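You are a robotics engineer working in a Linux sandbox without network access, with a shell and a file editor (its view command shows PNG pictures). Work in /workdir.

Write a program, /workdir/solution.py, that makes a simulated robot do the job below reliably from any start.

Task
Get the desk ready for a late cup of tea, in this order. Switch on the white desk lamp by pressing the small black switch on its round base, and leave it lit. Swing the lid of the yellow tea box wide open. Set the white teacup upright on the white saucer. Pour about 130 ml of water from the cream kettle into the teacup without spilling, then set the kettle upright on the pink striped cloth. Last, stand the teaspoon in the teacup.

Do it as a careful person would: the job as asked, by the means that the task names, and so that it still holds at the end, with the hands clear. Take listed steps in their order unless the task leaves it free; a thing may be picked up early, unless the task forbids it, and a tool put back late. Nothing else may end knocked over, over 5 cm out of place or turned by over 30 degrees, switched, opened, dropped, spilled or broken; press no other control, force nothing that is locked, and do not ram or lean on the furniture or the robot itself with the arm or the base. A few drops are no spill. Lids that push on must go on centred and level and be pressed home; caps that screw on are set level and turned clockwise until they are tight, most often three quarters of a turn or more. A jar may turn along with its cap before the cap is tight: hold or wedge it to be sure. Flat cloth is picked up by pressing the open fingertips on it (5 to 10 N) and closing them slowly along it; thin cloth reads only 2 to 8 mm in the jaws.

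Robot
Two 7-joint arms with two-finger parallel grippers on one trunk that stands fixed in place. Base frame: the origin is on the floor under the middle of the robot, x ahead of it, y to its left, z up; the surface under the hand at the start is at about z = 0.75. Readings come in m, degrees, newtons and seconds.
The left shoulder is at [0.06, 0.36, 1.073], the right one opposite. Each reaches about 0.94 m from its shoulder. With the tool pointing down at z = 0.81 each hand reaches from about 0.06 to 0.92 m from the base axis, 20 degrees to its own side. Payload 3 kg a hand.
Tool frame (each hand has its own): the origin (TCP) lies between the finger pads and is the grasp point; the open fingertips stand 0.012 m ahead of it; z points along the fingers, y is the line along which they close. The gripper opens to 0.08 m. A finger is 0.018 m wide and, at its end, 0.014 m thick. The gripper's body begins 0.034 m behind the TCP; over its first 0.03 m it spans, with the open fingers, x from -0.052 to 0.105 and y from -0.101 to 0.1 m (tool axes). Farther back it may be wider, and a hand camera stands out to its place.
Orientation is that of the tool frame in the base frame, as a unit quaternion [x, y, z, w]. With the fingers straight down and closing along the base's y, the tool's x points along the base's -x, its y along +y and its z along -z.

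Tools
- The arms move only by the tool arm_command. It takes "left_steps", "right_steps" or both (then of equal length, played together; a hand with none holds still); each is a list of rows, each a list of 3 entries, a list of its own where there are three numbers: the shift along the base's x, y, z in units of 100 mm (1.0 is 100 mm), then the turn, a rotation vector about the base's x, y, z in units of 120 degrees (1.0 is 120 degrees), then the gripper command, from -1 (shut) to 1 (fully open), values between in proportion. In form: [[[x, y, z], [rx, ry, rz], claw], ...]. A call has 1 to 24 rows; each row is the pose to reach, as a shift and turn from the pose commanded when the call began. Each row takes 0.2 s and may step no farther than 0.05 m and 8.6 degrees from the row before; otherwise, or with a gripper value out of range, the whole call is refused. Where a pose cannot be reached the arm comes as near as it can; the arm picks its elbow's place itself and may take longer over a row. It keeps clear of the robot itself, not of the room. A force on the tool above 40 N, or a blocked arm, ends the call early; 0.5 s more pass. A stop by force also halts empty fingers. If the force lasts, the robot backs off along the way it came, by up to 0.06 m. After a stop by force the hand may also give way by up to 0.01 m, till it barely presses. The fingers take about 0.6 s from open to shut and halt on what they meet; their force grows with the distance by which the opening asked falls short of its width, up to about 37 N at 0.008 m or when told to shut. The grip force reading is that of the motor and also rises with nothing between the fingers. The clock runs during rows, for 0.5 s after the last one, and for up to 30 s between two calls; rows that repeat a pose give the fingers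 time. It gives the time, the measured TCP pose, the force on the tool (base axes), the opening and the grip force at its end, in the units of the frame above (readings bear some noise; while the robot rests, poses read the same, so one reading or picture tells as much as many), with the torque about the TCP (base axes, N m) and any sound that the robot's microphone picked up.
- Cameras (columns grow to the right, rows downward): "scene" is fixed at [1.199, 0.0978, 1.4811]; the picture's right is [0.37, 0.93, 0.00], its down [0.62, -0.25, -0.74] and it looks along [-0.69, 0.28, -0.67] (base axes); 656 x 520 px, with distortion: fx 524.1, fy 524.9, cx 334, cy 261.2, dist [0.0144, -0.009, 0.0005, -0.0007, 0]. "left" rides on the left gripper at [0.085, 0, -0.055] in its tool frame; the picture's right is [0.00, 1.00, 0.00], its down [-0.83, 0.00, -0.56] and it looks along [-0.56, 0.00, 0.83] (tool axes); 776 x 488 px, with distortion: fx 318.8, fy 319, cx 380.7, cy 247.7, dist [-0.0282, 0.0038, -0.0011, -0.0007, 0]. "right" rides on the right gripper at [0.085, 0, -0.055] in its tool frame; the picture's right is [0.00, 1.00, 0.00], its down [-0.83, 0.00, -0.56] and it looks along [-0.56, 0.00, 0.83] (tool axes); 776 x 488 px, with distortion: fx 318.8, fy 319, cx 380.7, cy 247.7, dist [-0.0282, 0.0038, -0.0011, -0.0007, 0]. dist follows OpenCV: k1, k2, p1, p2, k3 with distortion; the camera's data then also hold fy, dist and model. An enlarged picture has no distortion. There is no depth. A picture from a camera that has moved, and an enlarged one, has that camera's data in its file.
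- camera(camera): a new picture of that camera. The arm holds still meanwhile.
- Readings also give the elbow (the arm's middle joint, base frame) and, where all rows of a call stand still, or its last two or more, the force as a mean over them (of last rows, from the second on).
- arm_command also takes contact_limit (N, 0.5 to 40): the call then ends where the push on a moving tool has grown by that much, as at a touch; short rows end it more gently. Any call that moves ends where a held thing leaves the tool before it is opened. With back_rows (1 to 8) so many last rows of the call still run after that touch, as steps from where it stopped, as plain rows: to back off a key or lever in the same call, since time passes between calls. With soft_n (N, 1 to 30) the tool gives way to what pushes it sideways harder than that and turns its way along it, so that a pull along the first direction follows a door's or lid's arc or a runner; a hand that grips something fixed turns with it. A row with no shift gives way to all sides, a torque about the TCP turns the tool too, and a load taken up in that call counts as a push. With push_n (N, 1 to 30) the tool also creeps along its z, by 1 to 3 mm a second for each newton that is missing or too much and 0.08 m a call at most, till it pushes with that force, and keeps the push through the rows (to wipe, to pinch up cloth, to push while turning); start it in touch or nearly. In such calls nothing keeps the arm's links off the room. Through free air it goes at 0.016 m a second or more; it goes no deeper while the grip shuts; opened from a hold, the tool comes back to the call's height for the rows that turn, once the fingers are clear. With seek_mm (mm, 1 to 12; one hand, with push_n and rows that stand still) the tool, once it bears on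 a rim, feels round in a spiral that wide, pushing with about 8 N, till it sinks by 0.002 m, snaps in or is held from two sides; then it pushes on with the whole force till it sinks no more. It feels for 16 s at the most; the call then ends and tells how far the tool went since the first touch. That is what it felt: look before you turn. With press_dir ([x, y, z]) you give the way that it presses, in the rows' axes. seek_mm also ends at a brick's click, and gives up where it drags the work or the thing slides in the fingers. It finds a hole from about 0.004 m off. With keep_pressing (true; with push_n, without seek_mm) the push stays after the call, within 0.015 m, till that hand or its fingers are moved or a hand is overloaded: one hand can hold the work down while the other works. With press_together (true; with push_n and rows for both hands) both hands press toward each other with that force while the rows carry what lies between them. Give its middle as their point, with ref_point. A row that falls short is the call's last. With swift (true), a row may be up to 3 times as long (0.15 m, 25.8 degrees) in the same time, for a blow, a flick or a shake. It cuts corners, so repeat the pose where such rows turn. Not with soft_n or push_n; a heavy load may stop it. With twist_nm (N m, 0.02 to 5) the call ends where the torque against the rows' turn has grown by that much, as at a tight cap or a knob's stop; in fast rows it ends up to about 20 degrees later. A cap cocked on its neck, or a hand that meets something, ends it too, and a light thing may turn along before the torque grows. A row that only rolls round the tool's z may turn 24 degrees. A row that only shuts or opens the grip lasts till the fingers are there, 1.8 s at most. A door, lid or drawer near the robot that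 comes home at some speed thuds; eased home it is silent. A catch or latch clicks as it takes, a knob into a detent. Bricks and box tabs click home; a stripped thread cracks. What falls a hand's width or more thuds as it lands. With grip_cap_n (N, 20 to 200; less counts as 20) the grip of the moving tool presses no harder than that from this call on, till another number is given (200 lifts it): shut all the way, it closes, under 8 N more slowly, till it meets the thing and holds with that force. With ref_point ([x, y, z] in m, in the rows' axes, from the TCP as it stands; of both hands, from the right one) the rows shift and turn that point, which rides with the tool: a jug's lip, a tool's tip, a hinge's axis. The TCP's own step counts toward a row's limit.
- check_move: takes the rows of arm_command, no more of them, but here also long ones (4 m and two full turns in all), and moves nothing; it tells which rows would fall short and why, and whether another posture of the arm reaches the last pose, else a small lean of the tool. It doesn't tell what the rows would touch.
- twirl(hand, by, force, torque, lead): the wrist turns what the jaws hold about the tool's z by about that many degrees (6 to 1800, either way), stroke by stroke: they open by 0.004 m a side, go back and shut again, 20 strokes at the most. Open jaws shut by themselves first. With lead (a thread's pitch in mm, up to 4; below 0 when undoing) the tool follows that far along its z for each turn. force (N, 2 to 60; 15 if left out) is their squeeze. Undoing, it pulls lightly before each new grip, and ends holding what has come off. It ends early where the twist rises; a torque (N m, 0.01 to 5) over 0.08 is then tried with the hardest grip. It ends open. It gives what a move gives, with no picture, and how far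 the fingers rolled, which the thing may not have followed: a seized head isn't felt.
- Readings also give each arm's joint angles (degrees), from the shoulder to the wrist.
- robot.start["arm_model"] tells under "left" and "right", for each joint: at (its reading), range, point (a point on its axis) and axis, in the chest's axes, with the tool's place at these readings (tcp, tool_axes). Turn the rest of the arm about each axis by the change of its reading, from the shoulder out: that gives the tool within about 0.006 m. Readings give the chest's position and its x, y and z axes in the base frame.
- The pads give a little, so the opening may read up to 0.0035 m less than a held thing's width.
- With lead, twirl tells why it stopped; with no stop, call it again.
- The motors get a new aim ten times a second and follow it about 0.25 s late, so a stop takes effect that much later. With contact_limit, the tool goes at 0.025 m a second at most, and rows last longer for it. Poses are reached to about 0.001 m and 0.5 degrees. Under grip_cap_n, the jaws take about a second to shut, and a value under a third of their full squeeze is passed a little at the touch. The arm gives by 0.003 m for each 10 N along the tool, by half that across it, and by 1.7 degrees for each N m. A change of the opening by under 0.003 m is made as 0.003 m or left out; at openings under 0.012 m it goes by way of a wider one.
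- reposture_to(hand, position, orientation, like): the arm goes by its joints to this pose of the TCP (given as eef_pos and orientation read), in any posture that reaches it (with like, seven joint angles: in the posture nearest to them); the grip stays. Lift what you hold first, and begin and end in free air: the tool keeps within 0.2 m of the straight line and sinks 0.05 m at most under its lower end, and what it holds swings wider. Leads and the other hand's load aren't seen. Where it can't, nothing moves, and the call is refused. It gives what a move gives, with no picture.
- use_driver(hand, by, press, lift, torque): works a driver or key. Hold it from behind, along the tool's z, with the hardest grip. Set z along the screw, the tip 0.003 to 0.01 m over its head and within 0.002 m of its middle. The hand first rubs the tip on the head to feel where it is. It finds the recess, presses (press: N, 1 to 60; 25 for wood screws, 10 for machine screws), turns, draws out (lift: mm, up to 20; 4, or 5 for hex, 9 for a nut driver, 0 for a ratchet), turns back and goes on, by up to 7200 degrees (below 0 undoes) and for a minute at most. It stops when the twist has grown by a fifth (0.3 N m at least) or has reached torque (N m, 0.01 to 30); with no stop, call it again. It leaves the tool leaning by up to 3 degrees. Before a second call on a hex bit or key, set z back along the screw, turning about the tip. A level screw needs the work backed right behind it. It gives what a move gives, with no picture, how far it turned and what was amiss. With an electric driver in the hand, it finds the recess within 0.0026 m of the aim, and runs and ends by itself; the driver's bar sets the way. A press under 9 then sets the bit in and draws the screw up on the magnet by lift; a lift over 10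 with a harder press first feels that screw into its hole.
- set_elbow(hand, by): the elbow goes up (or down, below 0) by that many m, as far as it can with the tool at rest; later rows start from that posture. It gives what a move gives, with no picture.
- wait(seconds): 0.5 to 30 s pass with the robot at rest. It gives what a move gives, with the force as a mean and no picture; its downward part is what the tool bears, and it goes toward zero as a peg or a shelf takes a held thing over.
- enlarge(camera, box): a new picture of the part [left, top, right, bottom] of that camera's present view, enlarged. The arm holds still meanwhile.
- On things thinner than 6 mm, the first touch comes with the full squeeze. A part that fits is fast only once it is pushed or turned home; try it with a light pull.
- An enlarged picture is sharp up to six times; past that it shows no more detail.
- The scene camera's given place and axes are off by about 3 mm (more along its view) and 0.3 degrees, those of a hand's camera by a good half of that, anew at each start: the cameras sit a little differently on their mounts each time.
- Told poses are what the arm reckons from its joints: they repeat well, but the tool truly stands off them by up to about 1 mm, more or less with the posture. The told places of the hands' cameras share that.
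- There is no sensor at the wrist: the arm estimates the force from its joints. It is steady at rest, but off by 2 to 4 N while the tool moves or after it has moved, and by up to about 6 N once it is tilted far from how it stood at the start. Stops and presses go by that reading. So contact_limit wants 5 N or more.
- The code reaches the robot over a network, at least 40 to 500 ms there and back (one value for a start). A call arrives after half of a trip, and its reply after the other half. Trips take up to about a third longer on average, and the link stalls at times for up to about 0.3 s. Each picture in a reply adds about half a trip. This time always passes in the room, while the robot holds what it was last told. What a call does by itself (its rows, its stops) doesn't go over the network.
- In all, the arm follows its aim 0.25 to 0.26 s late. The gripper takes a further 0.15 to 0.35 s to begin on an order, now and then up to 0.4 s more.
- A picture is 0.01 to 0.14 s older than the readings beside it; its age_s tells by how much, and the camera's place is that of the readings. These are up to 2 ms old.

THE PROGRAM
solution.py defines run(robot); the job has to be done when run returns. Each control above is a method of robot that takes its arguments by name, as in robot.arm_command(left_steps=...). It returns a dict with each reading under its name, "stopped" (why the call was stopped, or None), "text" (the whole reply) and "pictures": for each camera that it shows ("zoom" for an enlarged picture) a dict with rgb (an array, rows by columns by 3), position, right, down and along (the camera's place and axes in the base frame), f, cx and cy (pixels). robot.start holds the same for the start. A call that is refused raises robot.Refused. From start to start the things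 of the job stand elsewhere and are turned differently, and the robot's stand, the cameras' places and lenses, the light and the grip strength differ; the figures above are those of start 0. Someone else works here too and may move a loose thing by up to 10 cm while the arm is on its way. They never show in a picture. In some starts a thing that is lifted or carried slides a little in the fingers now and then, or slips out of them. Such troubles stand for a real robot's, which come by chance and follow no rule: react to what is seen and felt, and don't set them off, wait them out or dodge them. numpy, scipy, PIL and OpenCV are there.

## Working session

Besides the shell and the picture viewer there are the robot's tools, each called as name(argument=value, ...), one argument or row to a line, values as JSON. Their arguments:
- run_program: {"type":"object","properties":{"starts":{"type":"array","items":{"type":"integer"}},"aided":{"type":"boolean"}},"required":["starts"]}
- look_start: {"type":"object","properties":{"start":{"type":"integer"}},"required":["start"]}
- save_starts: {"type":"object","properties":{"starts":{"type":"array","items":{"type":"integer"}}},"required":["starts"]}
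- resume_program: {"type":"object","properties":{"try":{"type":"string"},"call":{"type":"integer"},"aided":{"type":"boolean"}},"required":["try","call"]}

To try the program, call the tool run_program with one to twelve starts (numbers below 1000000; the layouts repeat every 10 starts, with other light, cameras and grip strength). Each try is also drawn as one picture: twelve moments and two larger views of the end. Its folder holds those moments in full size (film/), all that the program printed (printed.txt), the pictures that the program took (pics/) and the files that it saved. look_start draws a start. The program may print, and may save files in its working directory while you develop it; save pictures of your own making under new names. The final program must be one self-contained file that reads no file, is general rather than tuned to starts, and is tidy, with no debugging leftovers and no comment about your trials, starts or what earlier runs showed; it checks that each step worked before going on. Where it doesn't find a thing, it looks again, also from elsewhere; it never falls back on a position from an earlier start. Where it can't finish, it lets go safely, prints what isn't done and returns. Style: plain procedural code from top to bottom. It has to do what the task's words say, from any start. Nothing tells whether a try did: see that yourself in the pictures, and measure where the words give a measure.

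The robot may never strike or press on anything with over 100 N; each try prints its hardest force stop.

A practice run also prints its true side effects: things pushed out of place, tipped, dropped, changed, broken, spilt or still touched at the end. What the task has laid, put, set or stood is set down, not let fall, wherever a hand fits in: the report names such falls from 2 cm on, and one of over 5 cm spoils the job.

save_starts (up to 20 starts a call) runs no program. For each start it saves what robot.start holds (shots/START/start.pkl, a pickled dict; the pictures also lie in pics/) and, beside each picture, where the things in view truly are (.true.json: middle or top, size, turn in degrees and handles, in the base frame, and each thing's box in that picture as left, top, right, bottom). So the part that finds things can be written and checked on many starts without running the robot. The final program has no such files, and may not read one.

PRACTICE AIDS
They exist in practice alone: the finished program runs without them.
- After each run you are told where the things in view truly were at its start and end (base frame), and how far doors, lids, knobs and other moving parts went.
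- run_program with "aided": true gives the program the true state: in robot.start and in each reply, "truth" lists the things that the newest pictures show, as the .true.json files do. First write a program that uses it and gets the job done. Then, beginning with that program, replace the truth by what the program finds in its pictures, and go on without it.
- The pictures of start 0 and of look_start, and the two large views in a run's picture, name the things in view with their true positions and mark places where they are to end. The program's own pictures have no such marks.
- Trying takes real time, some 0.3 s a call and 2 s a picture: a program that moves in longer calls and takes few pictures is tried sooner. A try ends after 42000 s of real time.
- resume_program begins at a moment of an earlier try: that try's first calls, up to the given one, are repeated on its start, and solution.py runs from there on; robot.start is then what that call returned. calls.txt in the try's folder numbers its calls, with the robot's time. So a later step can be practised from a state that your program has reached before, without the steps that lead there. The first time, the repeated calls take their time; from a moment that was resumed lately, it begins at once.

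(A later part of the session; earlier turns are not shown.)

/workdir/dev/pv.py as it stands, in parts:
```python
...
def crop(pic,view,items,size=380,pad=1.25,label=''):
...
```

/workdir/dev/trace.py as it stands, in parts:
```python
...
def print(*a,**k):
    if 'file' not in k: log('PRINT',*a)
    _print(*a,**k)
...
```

View /tmp/end046_0.png

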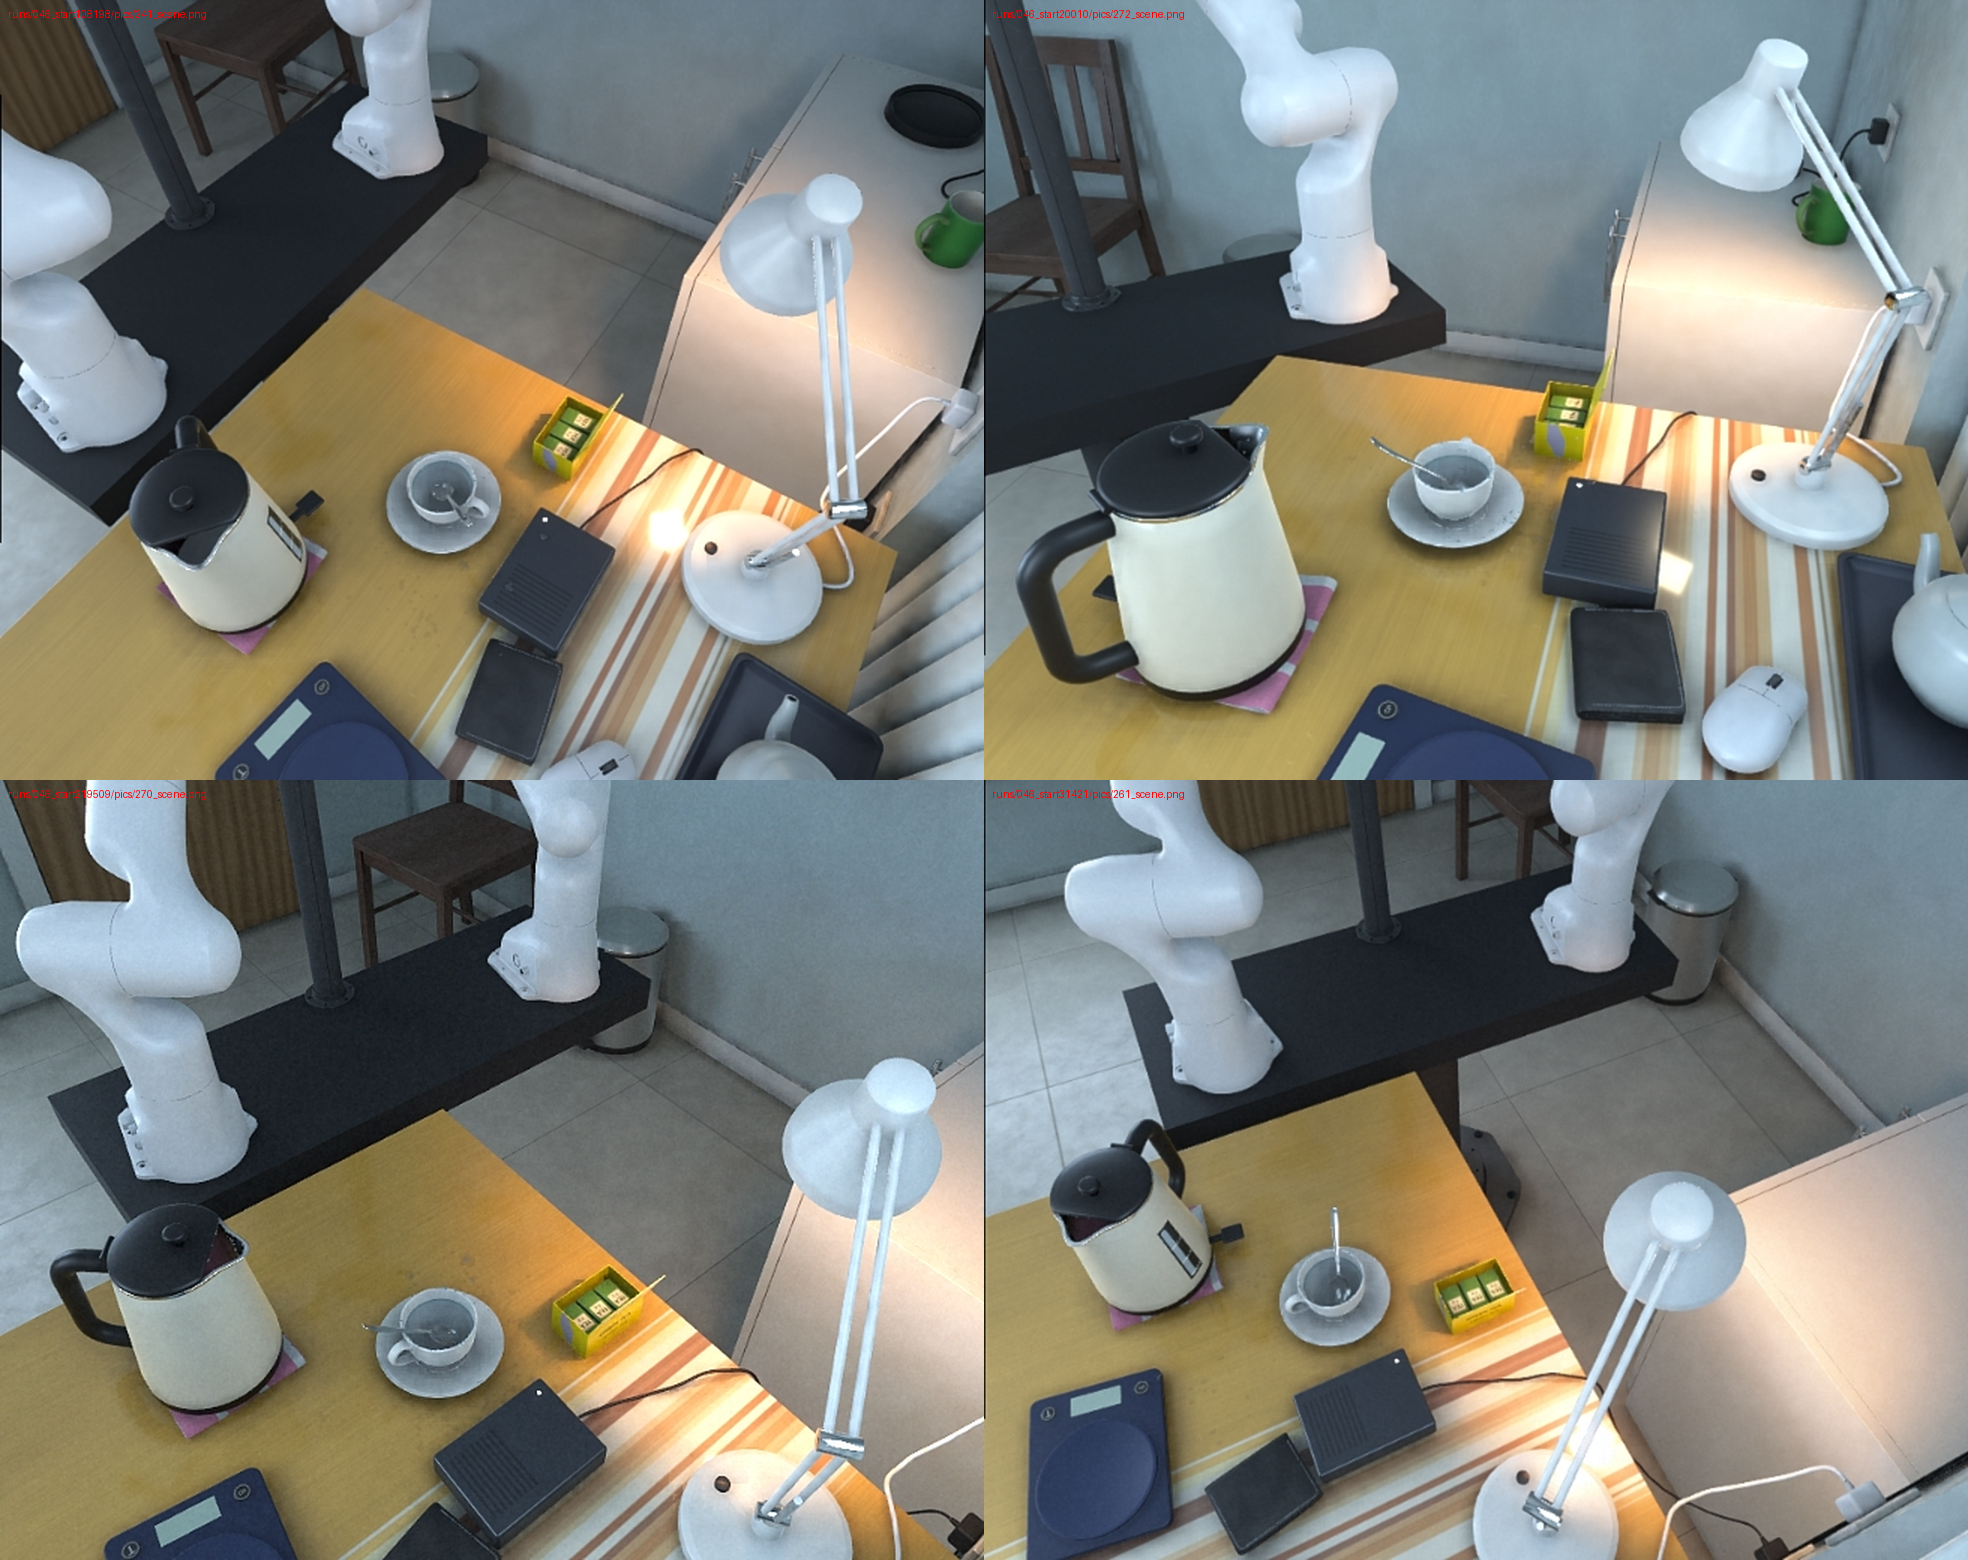

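View /tmp/end046_1.png

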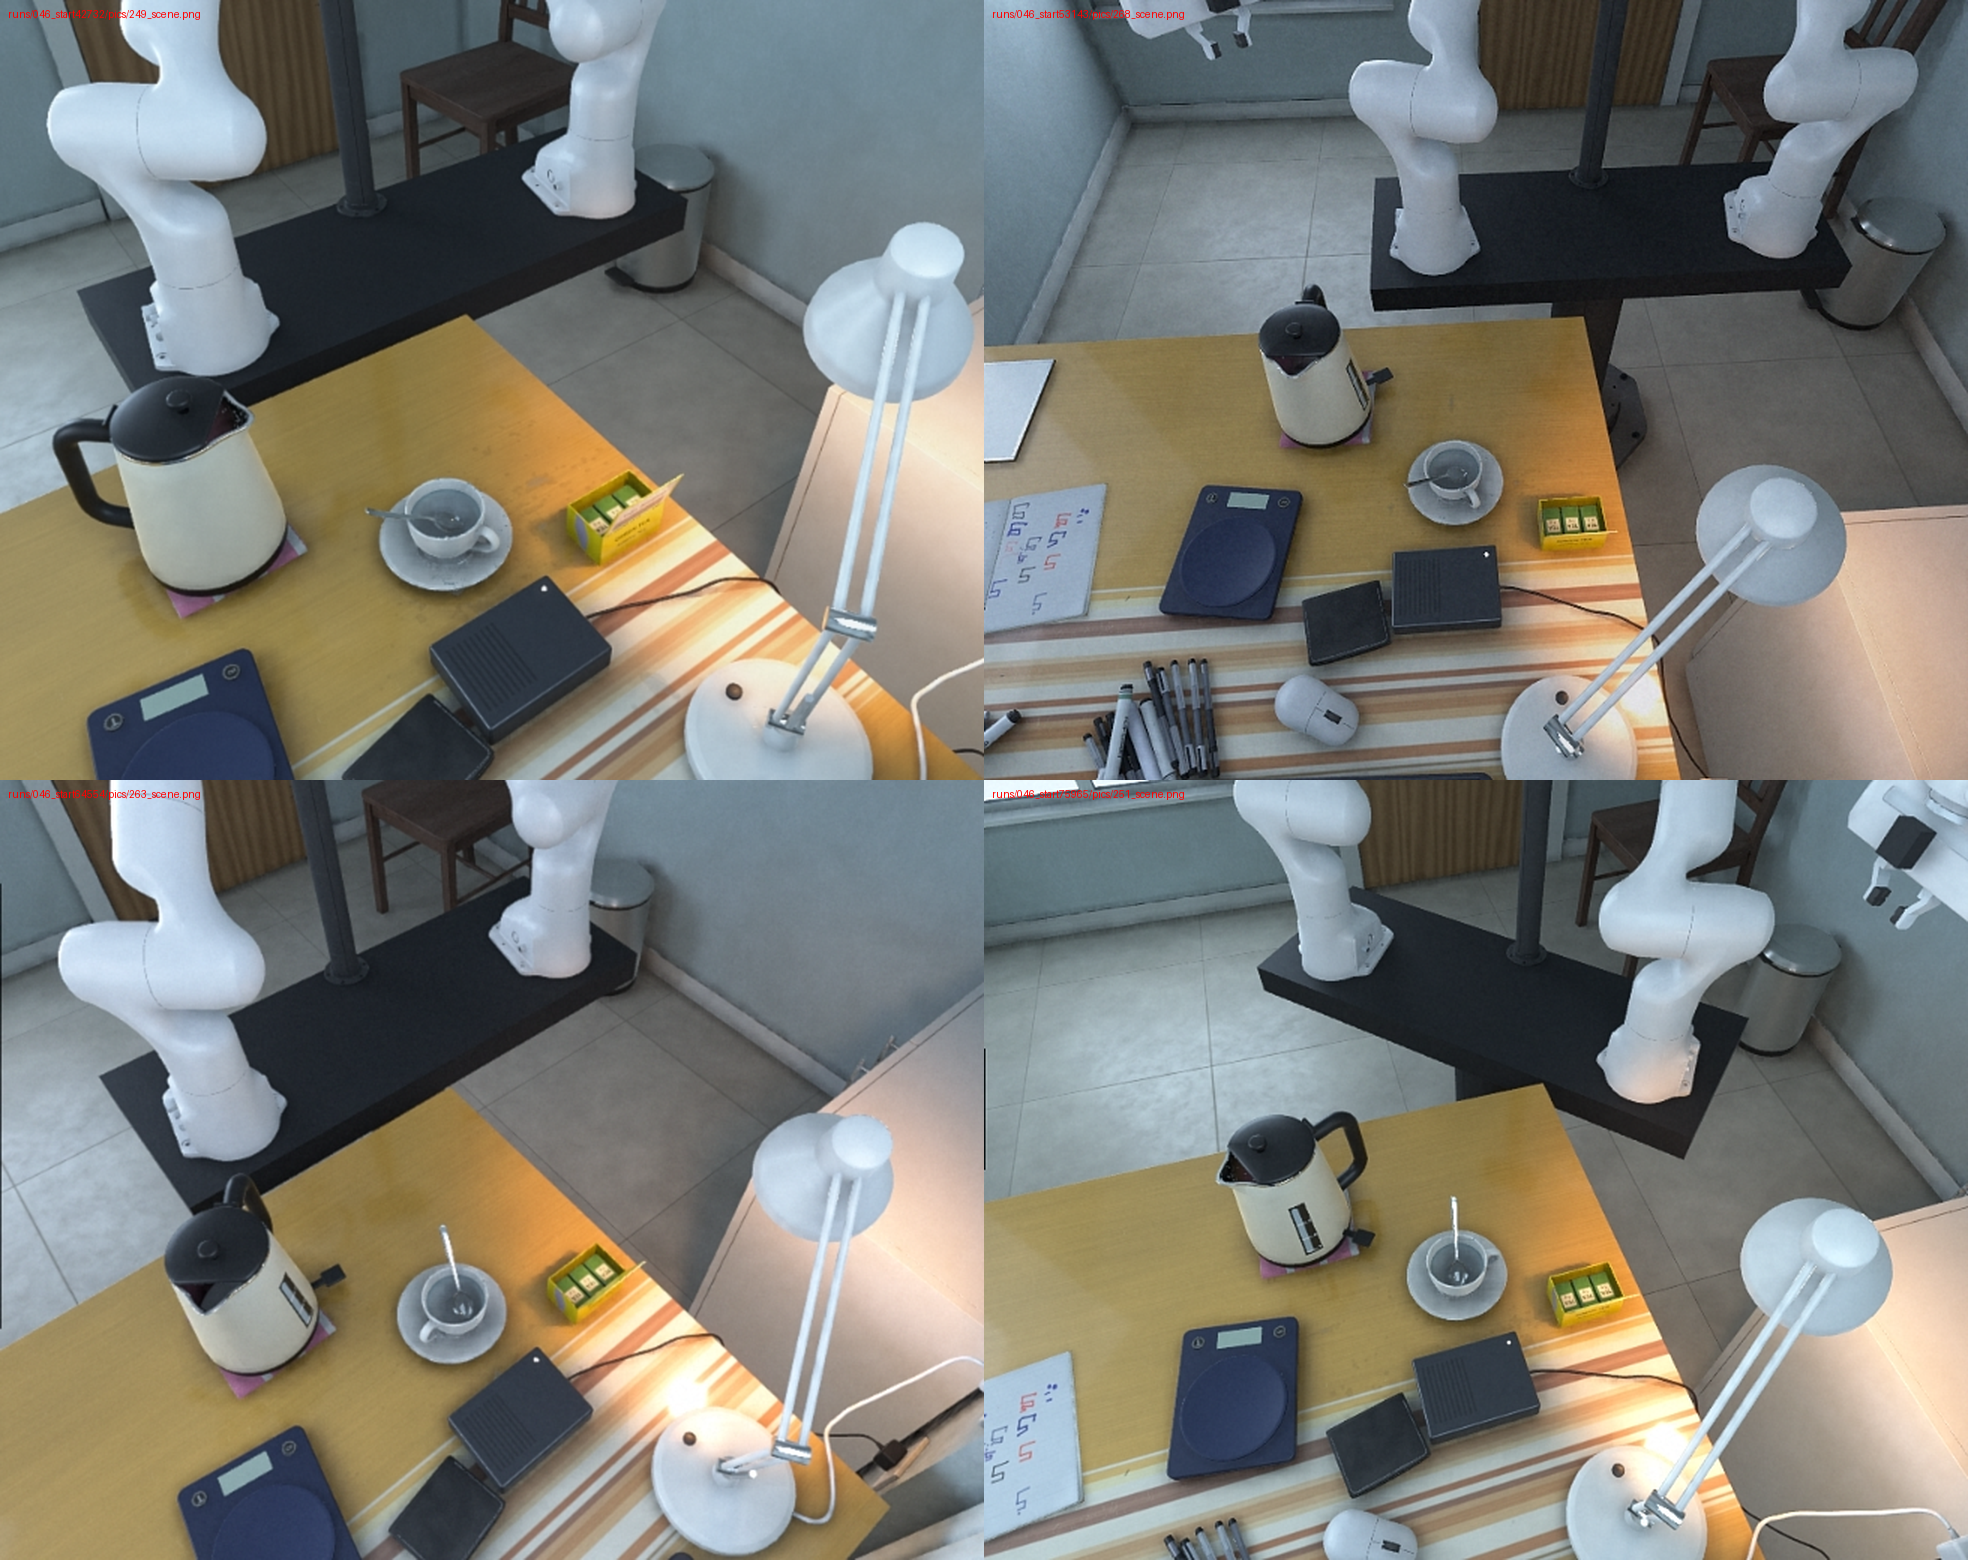

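View /tmp/end046_2.png

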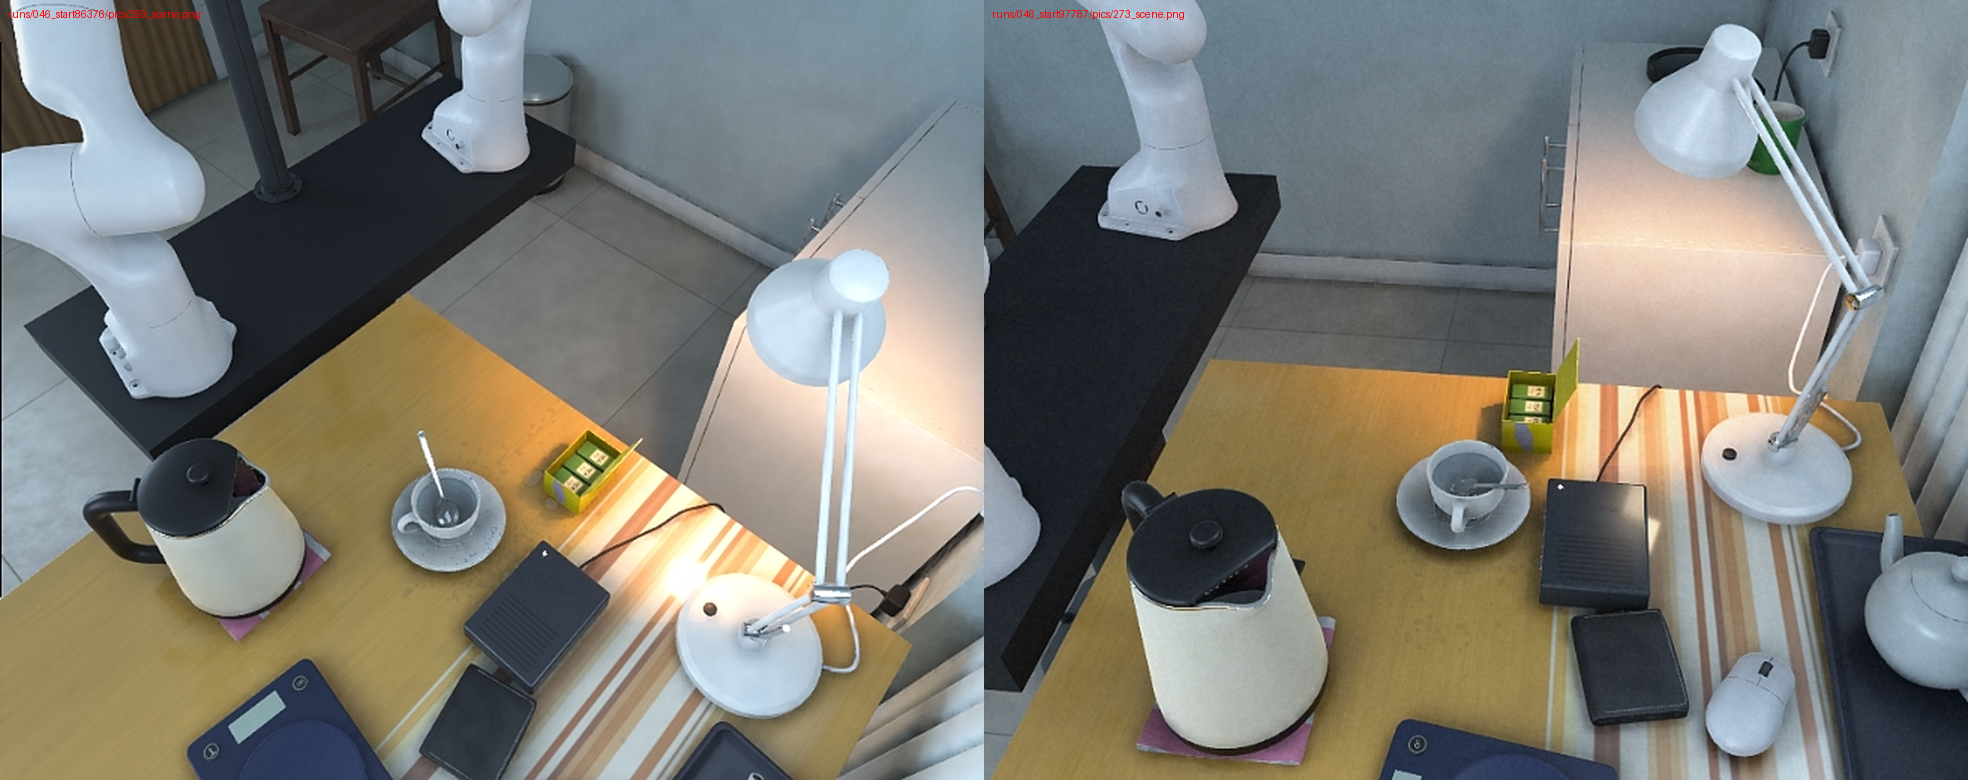

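```bash
cd /workdir; python3 - <<'E'
import glob
from PIL import Image
d='runs/046_start86376'
fs=sorted(glob.glob(d+'/pics/*_scene.png'))
print(fs)
box=(235,250,445,410)
m=Image.new('RGB',(2*945,720))
for i,f in enumerate([fs[0],fs[-1]]):
    m.paste(Image.open(f).convert('RGB').crop(box).resize((945,720),Image.LANCZOS),(945*i,0))
m.save('/tmp/z86376.png')
E
cat runs/046_start86376/printed.txt; grep -n "open(\|imwrite\|pickle\|np.load\|truth" solution.py | head; python3 -m py_compile solution.py && echo compiles; cmp solution.py runs/046_start86376/solution.py && echo same_as_run
```

```text
['runs/046_start86376/pics/000_scene.png', 'runs/046_start86376/pics/008_scene.png', 'runs/046_start86376/pics/025_scene.png', 'runs/046_start86376/pics/044_scene.png', 'runs/046_start86376/pics/060_scene.png', 'runs/046_start86376/pics/085_scene.png', 'runs/046_start86376/pics/103_scene.png', 'runs/046_start86376/pics/115_scene.png', 'runs/046_start86376/pics/194_scene.png', 'runs/046_start86376/pics/207_scene.png', 'runs/046_start86376/pics/220_scene.png', 'runs/046_start86376/pics/242_scene.png', 'runs/046_start86376/pics/249_scene.png', 'runs/046_start86376/pics/259_scene.png']
The desk is ready; the cup holds about 124 ml.
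compiles
same_as_run
```

View /tmp/z86376.png

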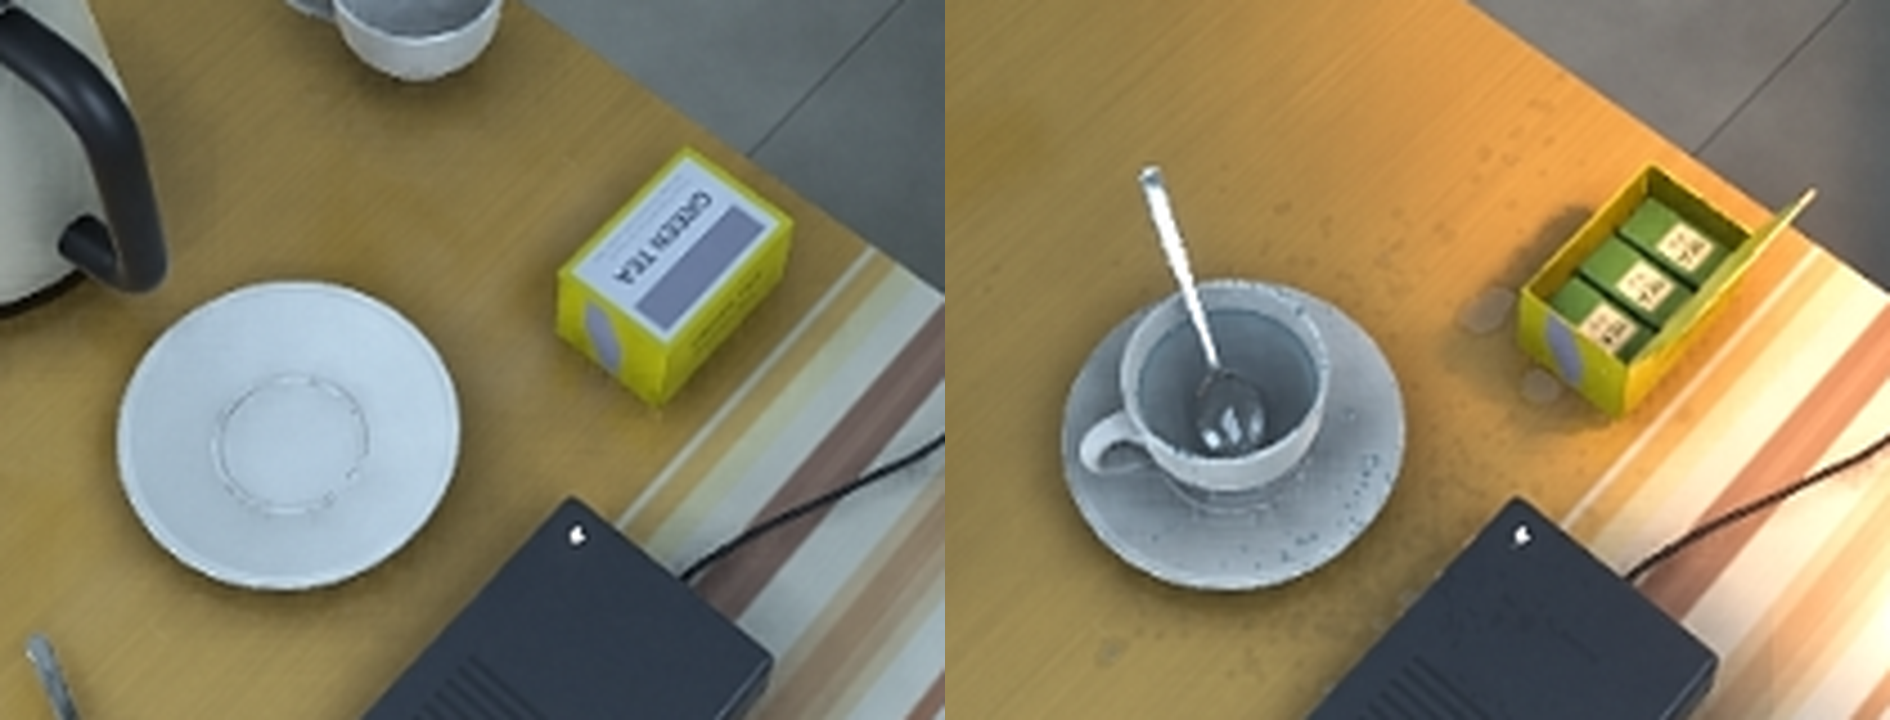

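View /workdir/runs/046_start86376/film.png

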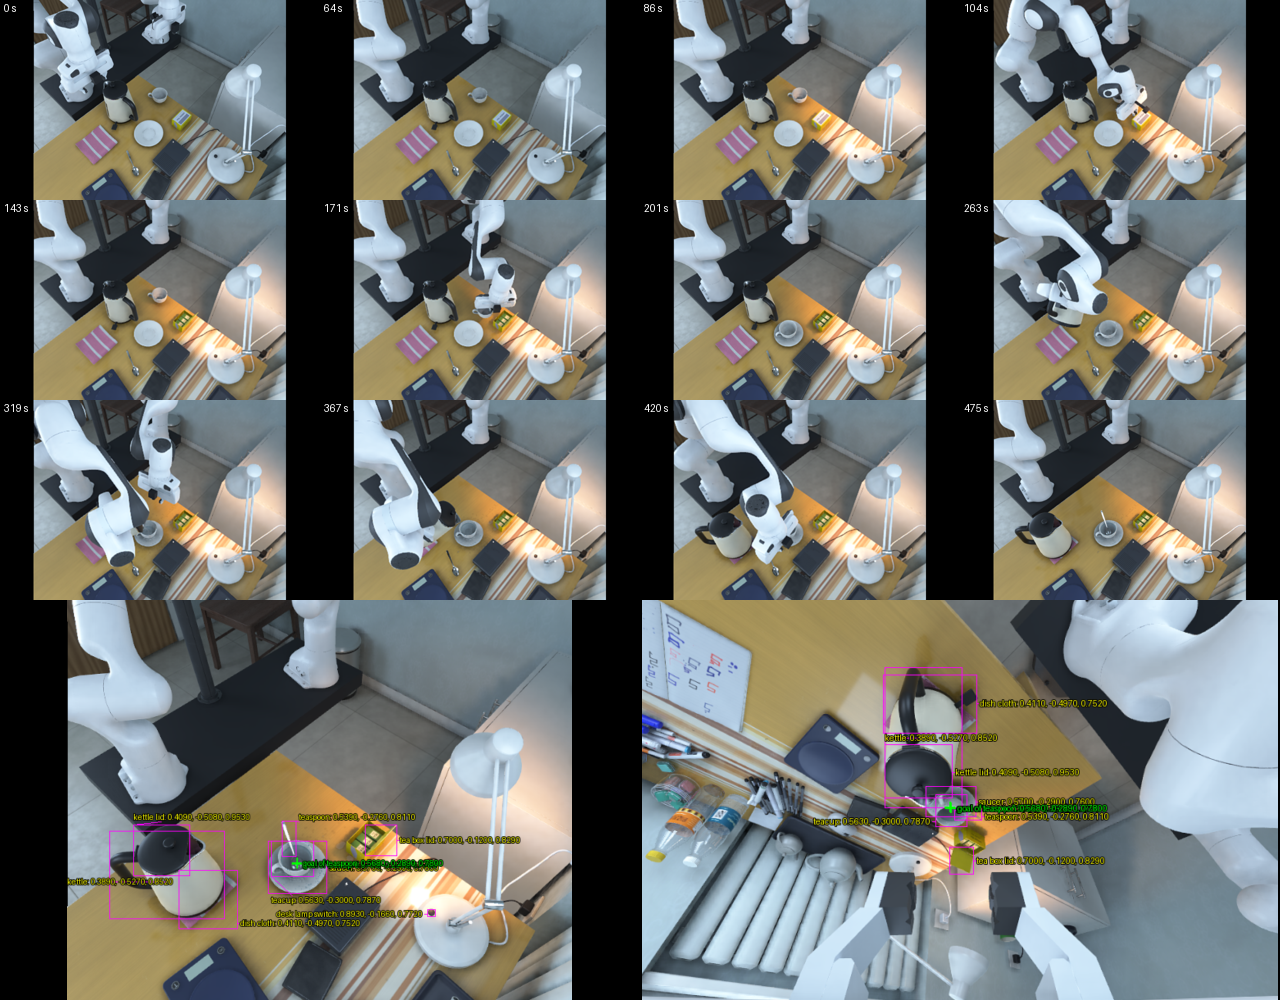

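```bash
cd /workdir; ls dev dev/src; cat dev/build.sh; grep -n "^def " solution.py | sed -n 1,200p
```

```text
dev:
build.sh
calib.py
calib2.py
drag.py
dry.py
ed.py
exp.sh
grid.py
k0.py
kin0.py
lg.sh
lib0.py
ls.py
mem.py
mont.py
off.py
old
ovl.py
plans.py
pv.py
src
synth.py
t1.py
t2.py
tab.py
tclose.py
tclose.sh
tfind.py
tfind.sh
tload.py
tones.py
tones0.pkl
tones1.pkl
trace.py
truth.py
tsurv.py
tsurv.sh
weigh.py
x1.py

dev/src:
a_core.py
b_arm.py
c_things.py
d_shapes.py
e_sight.py
f_look.py
m_hands.py
n_steps.py
o_kettle.py
p_pour.py
q_spoon.py
z_main.py
#!/bin/bash
cd /workdir; cat dev/src/[a-z]_*.py > solution.py; python3 -m py_compile solution.py
23:def unit(v):
28:def heading(angle):
32:def bearing(v):
36:def wrap(angle):
40:def spin(axis, angle):
44:def turn_between(first, second):
48:def tool_axes(fingers, closing):
55:def between(first, second, step=0.02, angle=np.radians(5)):
64:def through(poses, step=0.02, angle=np.radians(5)):
68:def ring(radius, height, count, centre=(0.0, 0.0)):
78:def standing(place, yaw, height=0.0):
82:def yaw_of(pose):
87:def placed(points, pose):
91:def joined(outer, inner):
95:def inverse(pose):
99:def raised(pose, height):
103:def backed(pose, distance):
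107:def tipped(point, place, yaw, tilt):
113:def near(first, second, distance, angle):
143:def learn_arms(start):
162:def link_frames(hand, joints):
176:def tool_pose(hand, joints):
181:def step_towards(hand, joints, places, axes, most=0.35):
196:def limit_room(hand, joints):
201:def postures(hand, poses, seeds=40):
215:def follow(hand, joints, ways):
239:def tool_balls(opening):
245:def arm_balls(hand, joints, opening=None, load=None):
259:def cylinder_gap(points, foot, top, radius):
268:def ball_gap(first, first_radii, second, second_radii):
274:def room(hand, joints, touching=(), gone=(), floor=0.04, opening=None, load=None):
312:def other_hand(hand):
316:def joint_line(first, second):
321:def find_route(hand, goal, margin=0.03):
364:def branch(node):
377:def worth(plan):
381:def ease_of(hand, track, gap):
388:def best_plans(plans, count):
397:def open_plans(choices, hands=HANDS, count=120, seeds=16, **checks):
412:def plan_from_here(hand, **kept):
416:def extend(plans, leg, options, count=30, **checks):
445:def note(reply):
451:def reading(hand, name):
455:def posture(hand):
459:def pose_of(hand):
463:def play(hand, poses, **options):
478:def glide(hand, *poses, step=0.02, angle=np.radians(5), rest=1, **options):
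484:def move(hand, *poses, **options):
491:def set_jaws(hand, opening, rows=4, **options):
497:def swing(hand, goal, depth=0):
513:def travel(hand, goal):
570:def obstacles():
582:def load_of(name, grip):
587:def sight_gap(eyes, points, centres, radii):
609:def part(colour, points, stress=1.0):
622:def lathe(profile, centre=(0, 0), count=36):
626:def block(xs, ys, zs):
630:def tube(colour, way, radius, width, stress):
637:def box_shape(opened):
700:def tones_of(rgb, blur=0.8):
705:def edge_maps(tones):
716:def view_of(picture, camera):
743:def pixels(view, points):
754:def in_frame(view, points):
759:def direction_of(steps):
763:def look_up(view, level, points, channels):
771:def behind(parts, eye, points, owners=-1, colours=None):
792:def unhidden(eye, points, balls, solids=(), but=()):
803:def in_sight(view, points, but=()):
807:def spread_over(sizes, count):
815:def outline(name, eye, count=450):
841:def expected(view, name, pose, count=450):
851:def level_for(view, place, distance):
857:def varied(pose, changes, pivot):
863:def fit(views, name, pose, spread, pivot=UNMOVED, rounds=9, tries=160):
884:def likeness(view, name, pose, slack=0.001, count=450):
905:def seeds(views, name, allowed, foot):
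942:def flat(shift, turn):
946:def sharpness(view, place):
952:def judged(views, name, poses):
963:def settled(views, name, guess, shift, turn):
969:def turned_best(views, name, sighting):
979:def strongest(sightings):
983:def search(views, name, allowed, height=0.0):
992:def learn_mount(view):
1002:def whereabouts():
1013:def look(camera):
1017:def box_round(view, points):
1022:def enlarged(camera, box):
1026:def within(place, distance):
1030:def keep(name, pose):
1037:def is_plain(name, sighting, strictness=1.0):
1041:def likeliest(name, sightings, misses=()):
1054:def magnified(views, name, sighting):
1063:def locate(views, name, thorough):
1084:def take_stock(views):
1092:def turn_cup(view, place, thought):
1105:def look_closely(name, hand):
1120:def align_scene(name):
1128:def look_at_load(hand):
1141:def desk_is_bare(points):
1150:def warmth(points):
1159:def note_darkness():
1164:def lamp_is_lit():
1169:def lid_angle(hand):
1179:def spoon_stands(view, least):
1193:def camera_pose(eye, target, down):
1201:def lookouts(hand, eyes, target, cost):
1217:def go_home(hand):
1232:def seek(name):
1256:def survey(*needed):
1262:def find(*names):
1268:def best(plans, what):
1274:def approach(name, planner, plans=None):
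1305:def plan_grasp(name, grips, stations):
1321:def plan_carry(plans, name, leg, options, count=30, touching=()):
1331:def plan_release(plans, name, touching=()):
1336:def plan_held(hand):
1340:def grasp(name, planner, plans=None):
1360:def is_pinched(hand):
1365:def check_hold(hand):
1373:def held_pose(hand):
1377:def carry(hand, *poses, **options):
1383:def carry_watchfully(hand, stops, **options):
1393:def lower(hand, pose, spare=0.008):
1398:def let_go(hand):
1408:def put_back(hand):
1418:def withdraw(hand):
1431:def plan_shift(name, grasps, goals, ways, planner, least):
1450:def make_room(planner, name, shift_planner, wanted):
1478:def plan_lamp():
1496:def switch_on_lamp():
1511:def lid_way(lean, side, push):
1523:def plan_lid():
1534:def open_tea_box():
1549:def plan_cup_grasp():
1556:def plan_cup_shift(planner, way, distances, least):
1567:def plan_cup_off_box(least):
1571:def plan_cup_halfway(least):
1575:def plan_cup():
1579:def plan_cup_way(plans):
1603:def stands_on(name, under, distance):
1608:def set_cup_on_saucer():
1642:def kettle_grips():
1656:def carry_stops(kettle, goal, turn, rise):
1663:def pouring(yaw, tilt, clearance):
1671:def plan_kettle():
1675:def plan_lift(plans):
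1687:def plan_pour(plans):
1711:def plan_rest(plans):
1733:def plan_kettle_turn(least):
1748:def lift_kettle():
1756:def bring_kettle(hand, name, planner, leg):
1768:def fill_cup(hand):
1778:def set_kettle_on_cloth(hand):
1790:def pour_and_rest():
1808:def millilitres(line):
1813:def far_wall(eye, cup):
1822:def screened(eye, hand, track, kettles):
1830:def frame_cup(camera):
1840:def post_watcher(hand, plan):
1879:def watch_cup(camera, box, cup):
1900:def tip_kettle(hand, axes, clearance, rest=0):
1907:def pour(hand, plan, camera, box):
1951:def has_place(spoon):
1959:def is_cramped(spoon):
1966:def plan_spoon_grasp(kinds=tuple((side, side * lean) for side in (1, -1) for lean in (-30, -15, 0, 12, 22))):
1986:def spoon_in_cup(yaw, pitch, height=0.0):
1991:def plan_spoon():
1995:def plan_spoon_way(plans):
2013:def plan_spoon_shift(least):
2026:def plan_spoon_drag():
2043:def drag_spoon(plans):
2057:def stand_spoon_in_cup():
2102:def begin(robot):
2115:def clear_hands():
2124:def try_to(words, work, *arguments):
2133:def run(robot):
```

```bash
cd /workdir; sed -n 112,200p runs/046_start86376/calls.txt | cut -c1-170; ls runs/046_start86376/pics | grep png | tr '\n' ' '
```

```text
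112 293.4 s arm_command
113 293.6 s enlarge
114 295.1 s arm_command
115 295.3 s enlarge
116 296.1 s camera
117 297.8 s arm_command
118 298.1 s enlarge
119 299.6 s arm_command
120 299.8 s enlarge
121 301.2 s arm_command
122 301.5 s enlarge
123 302.9 s arm_command
124 303.2 s enlarge
125 303.8 s camera
126 305.5 s arm_command
127 305.8 s enlarge
128 307.3 s arm_command
129 307.5 s enlarge
130 308.9 s arm_command
131 309.2 s enlarge
132 310.6 s arm_command
133 310.9 s enlarge
134 311.6 s camera
135 313.4 s arm_command
136 313.7 s enlarge
137 315.1 s arm_command
138 315.4 s enlarge
139 317.0 s arm_command
140 317.2 s enlarge
141 318.6 s arm_command
142 318.9 s enlarge
143 319.6 s camera
144 321.4 s arm_command
145 321.7 s enlarge
146 323.1 s arm_command
147 323.3 s enlarge
148 324.7 s arm_command
149 325.0 s enlarge
150 326.4 s arm_command
151 326.7 s enlarge
152 328.1 s arm_command
153 328.3 s enlarge
154 329.8 s arm_command
155 330.0 s enlarge
156 331.4 s arm_command
157 331.7 s enlarge
158 333.1 s arm_command
159 333.4 s enlarge
160 334.8 s arm_command
161 335.0 s enlarge
162 337.8 s arm_command
163 338.1 s enlarge
164 341.3 s arm_command
165 342.6 s reposture_to
166 344.7 s reposture_to
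167 347.1 s reposture_to
168 347.3 s camera
169 348.4 s camera
170 349.0 s camera
171 349.6 s camera
172 355.3 s reposture_to
173 358.5 s reposture_to
174 358.8 s camera
175 362.0 s reposture_to
176 364.5 s reposture_to
177 366.4 s arm_command
178 366.7 s camera
179 369.2 s arm_command
180 369.5 s camera
181 370.5 s camera
182 371.1 s camera
183 371.7 s camera
184 374.6 s arm_command
185 377.5 s arm_command
186 382.7 s arm_command
187 384.4 s arm_command
188 387.4 s arm_command
189 390.2 s arm_command
190 390.5 s camera
191 394.0 s reposture_to
192 396.1 s reposture_to
193 396.4 s camera
194 397.0 s camera
195 397.6 s camera
196 402.0 s enlarge
197 402.6 s enlarge
198 403.4 s enlarge
199 403.9 s enlarge
200 404.7 s enlarge
000_left.png 000_right.png 000_scene.png 008_scene.png 009_left.png 010_right.png 015_right.png 025_scene.png 026_left.png 027_right.png 032_right.png 041_right.png 044_scene.png 045_left.png 046_right.png 051_left.png 054_left.png 059_left.png 060_scene.png 061_left.png 062_right.png 064_left.png 067_left.png 069_left.png 071_left.png 072_left.png 079_left.png 080_left.png 085_scene.png 086_left.png 087_right.png 092_right.png 094_right.png 096_right.png 102_right.png 103_scene.png 104_left.png 105_right.png 107_right.png 110_right.png 112_right.png 114_right.png 115_scene.png 116_left.png 117_right.png 121_left.png 122_zoom.png 123_zoom.png 125_zoom.png 128_zoom.png 129_right.png 131_zoom.png 133_zoom.png 135_zoom.png 137_zoom.png 138_right.png 140_zoom.png 142_zoom.png 144_zoom.png 147_zoom.png 148_right.png 150_zoom.png 152_zoom.png 154_zoom.png 156_zoom.png 157_right.png 159_zoom.png 161_zoom.png 163_zoom.png 165_zoom.png 167_right.png 169_zoom.png 171_zoom.png 173_zoom.png 175_zoom.png 177_zoom.png 179_zoom.png 181_zoom.png 183_zoom.png 185_zoom.png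 188_zoom.png 193_right.png 194_scene.png 195_left.png 196_right.png 199_left.png 203_right.png 206_right.png 207_scene.png 208_left.png 209_right.png 217_right.png 220_scene.png 221_left.png 222_right.png 223_zoom.png 224_zoom.png 225_zoom.png 226_zoom.png 227_zoom.png 228_zoom.png 229_zoom.png 230_zoom.png 235_right.png 237_right.png 242_scene.png 243_left.png 244_right.png 249_scene.png 250_left.png 251_right.png 256_right.png 259_scene.png 260_left.png 261_right.png 
```

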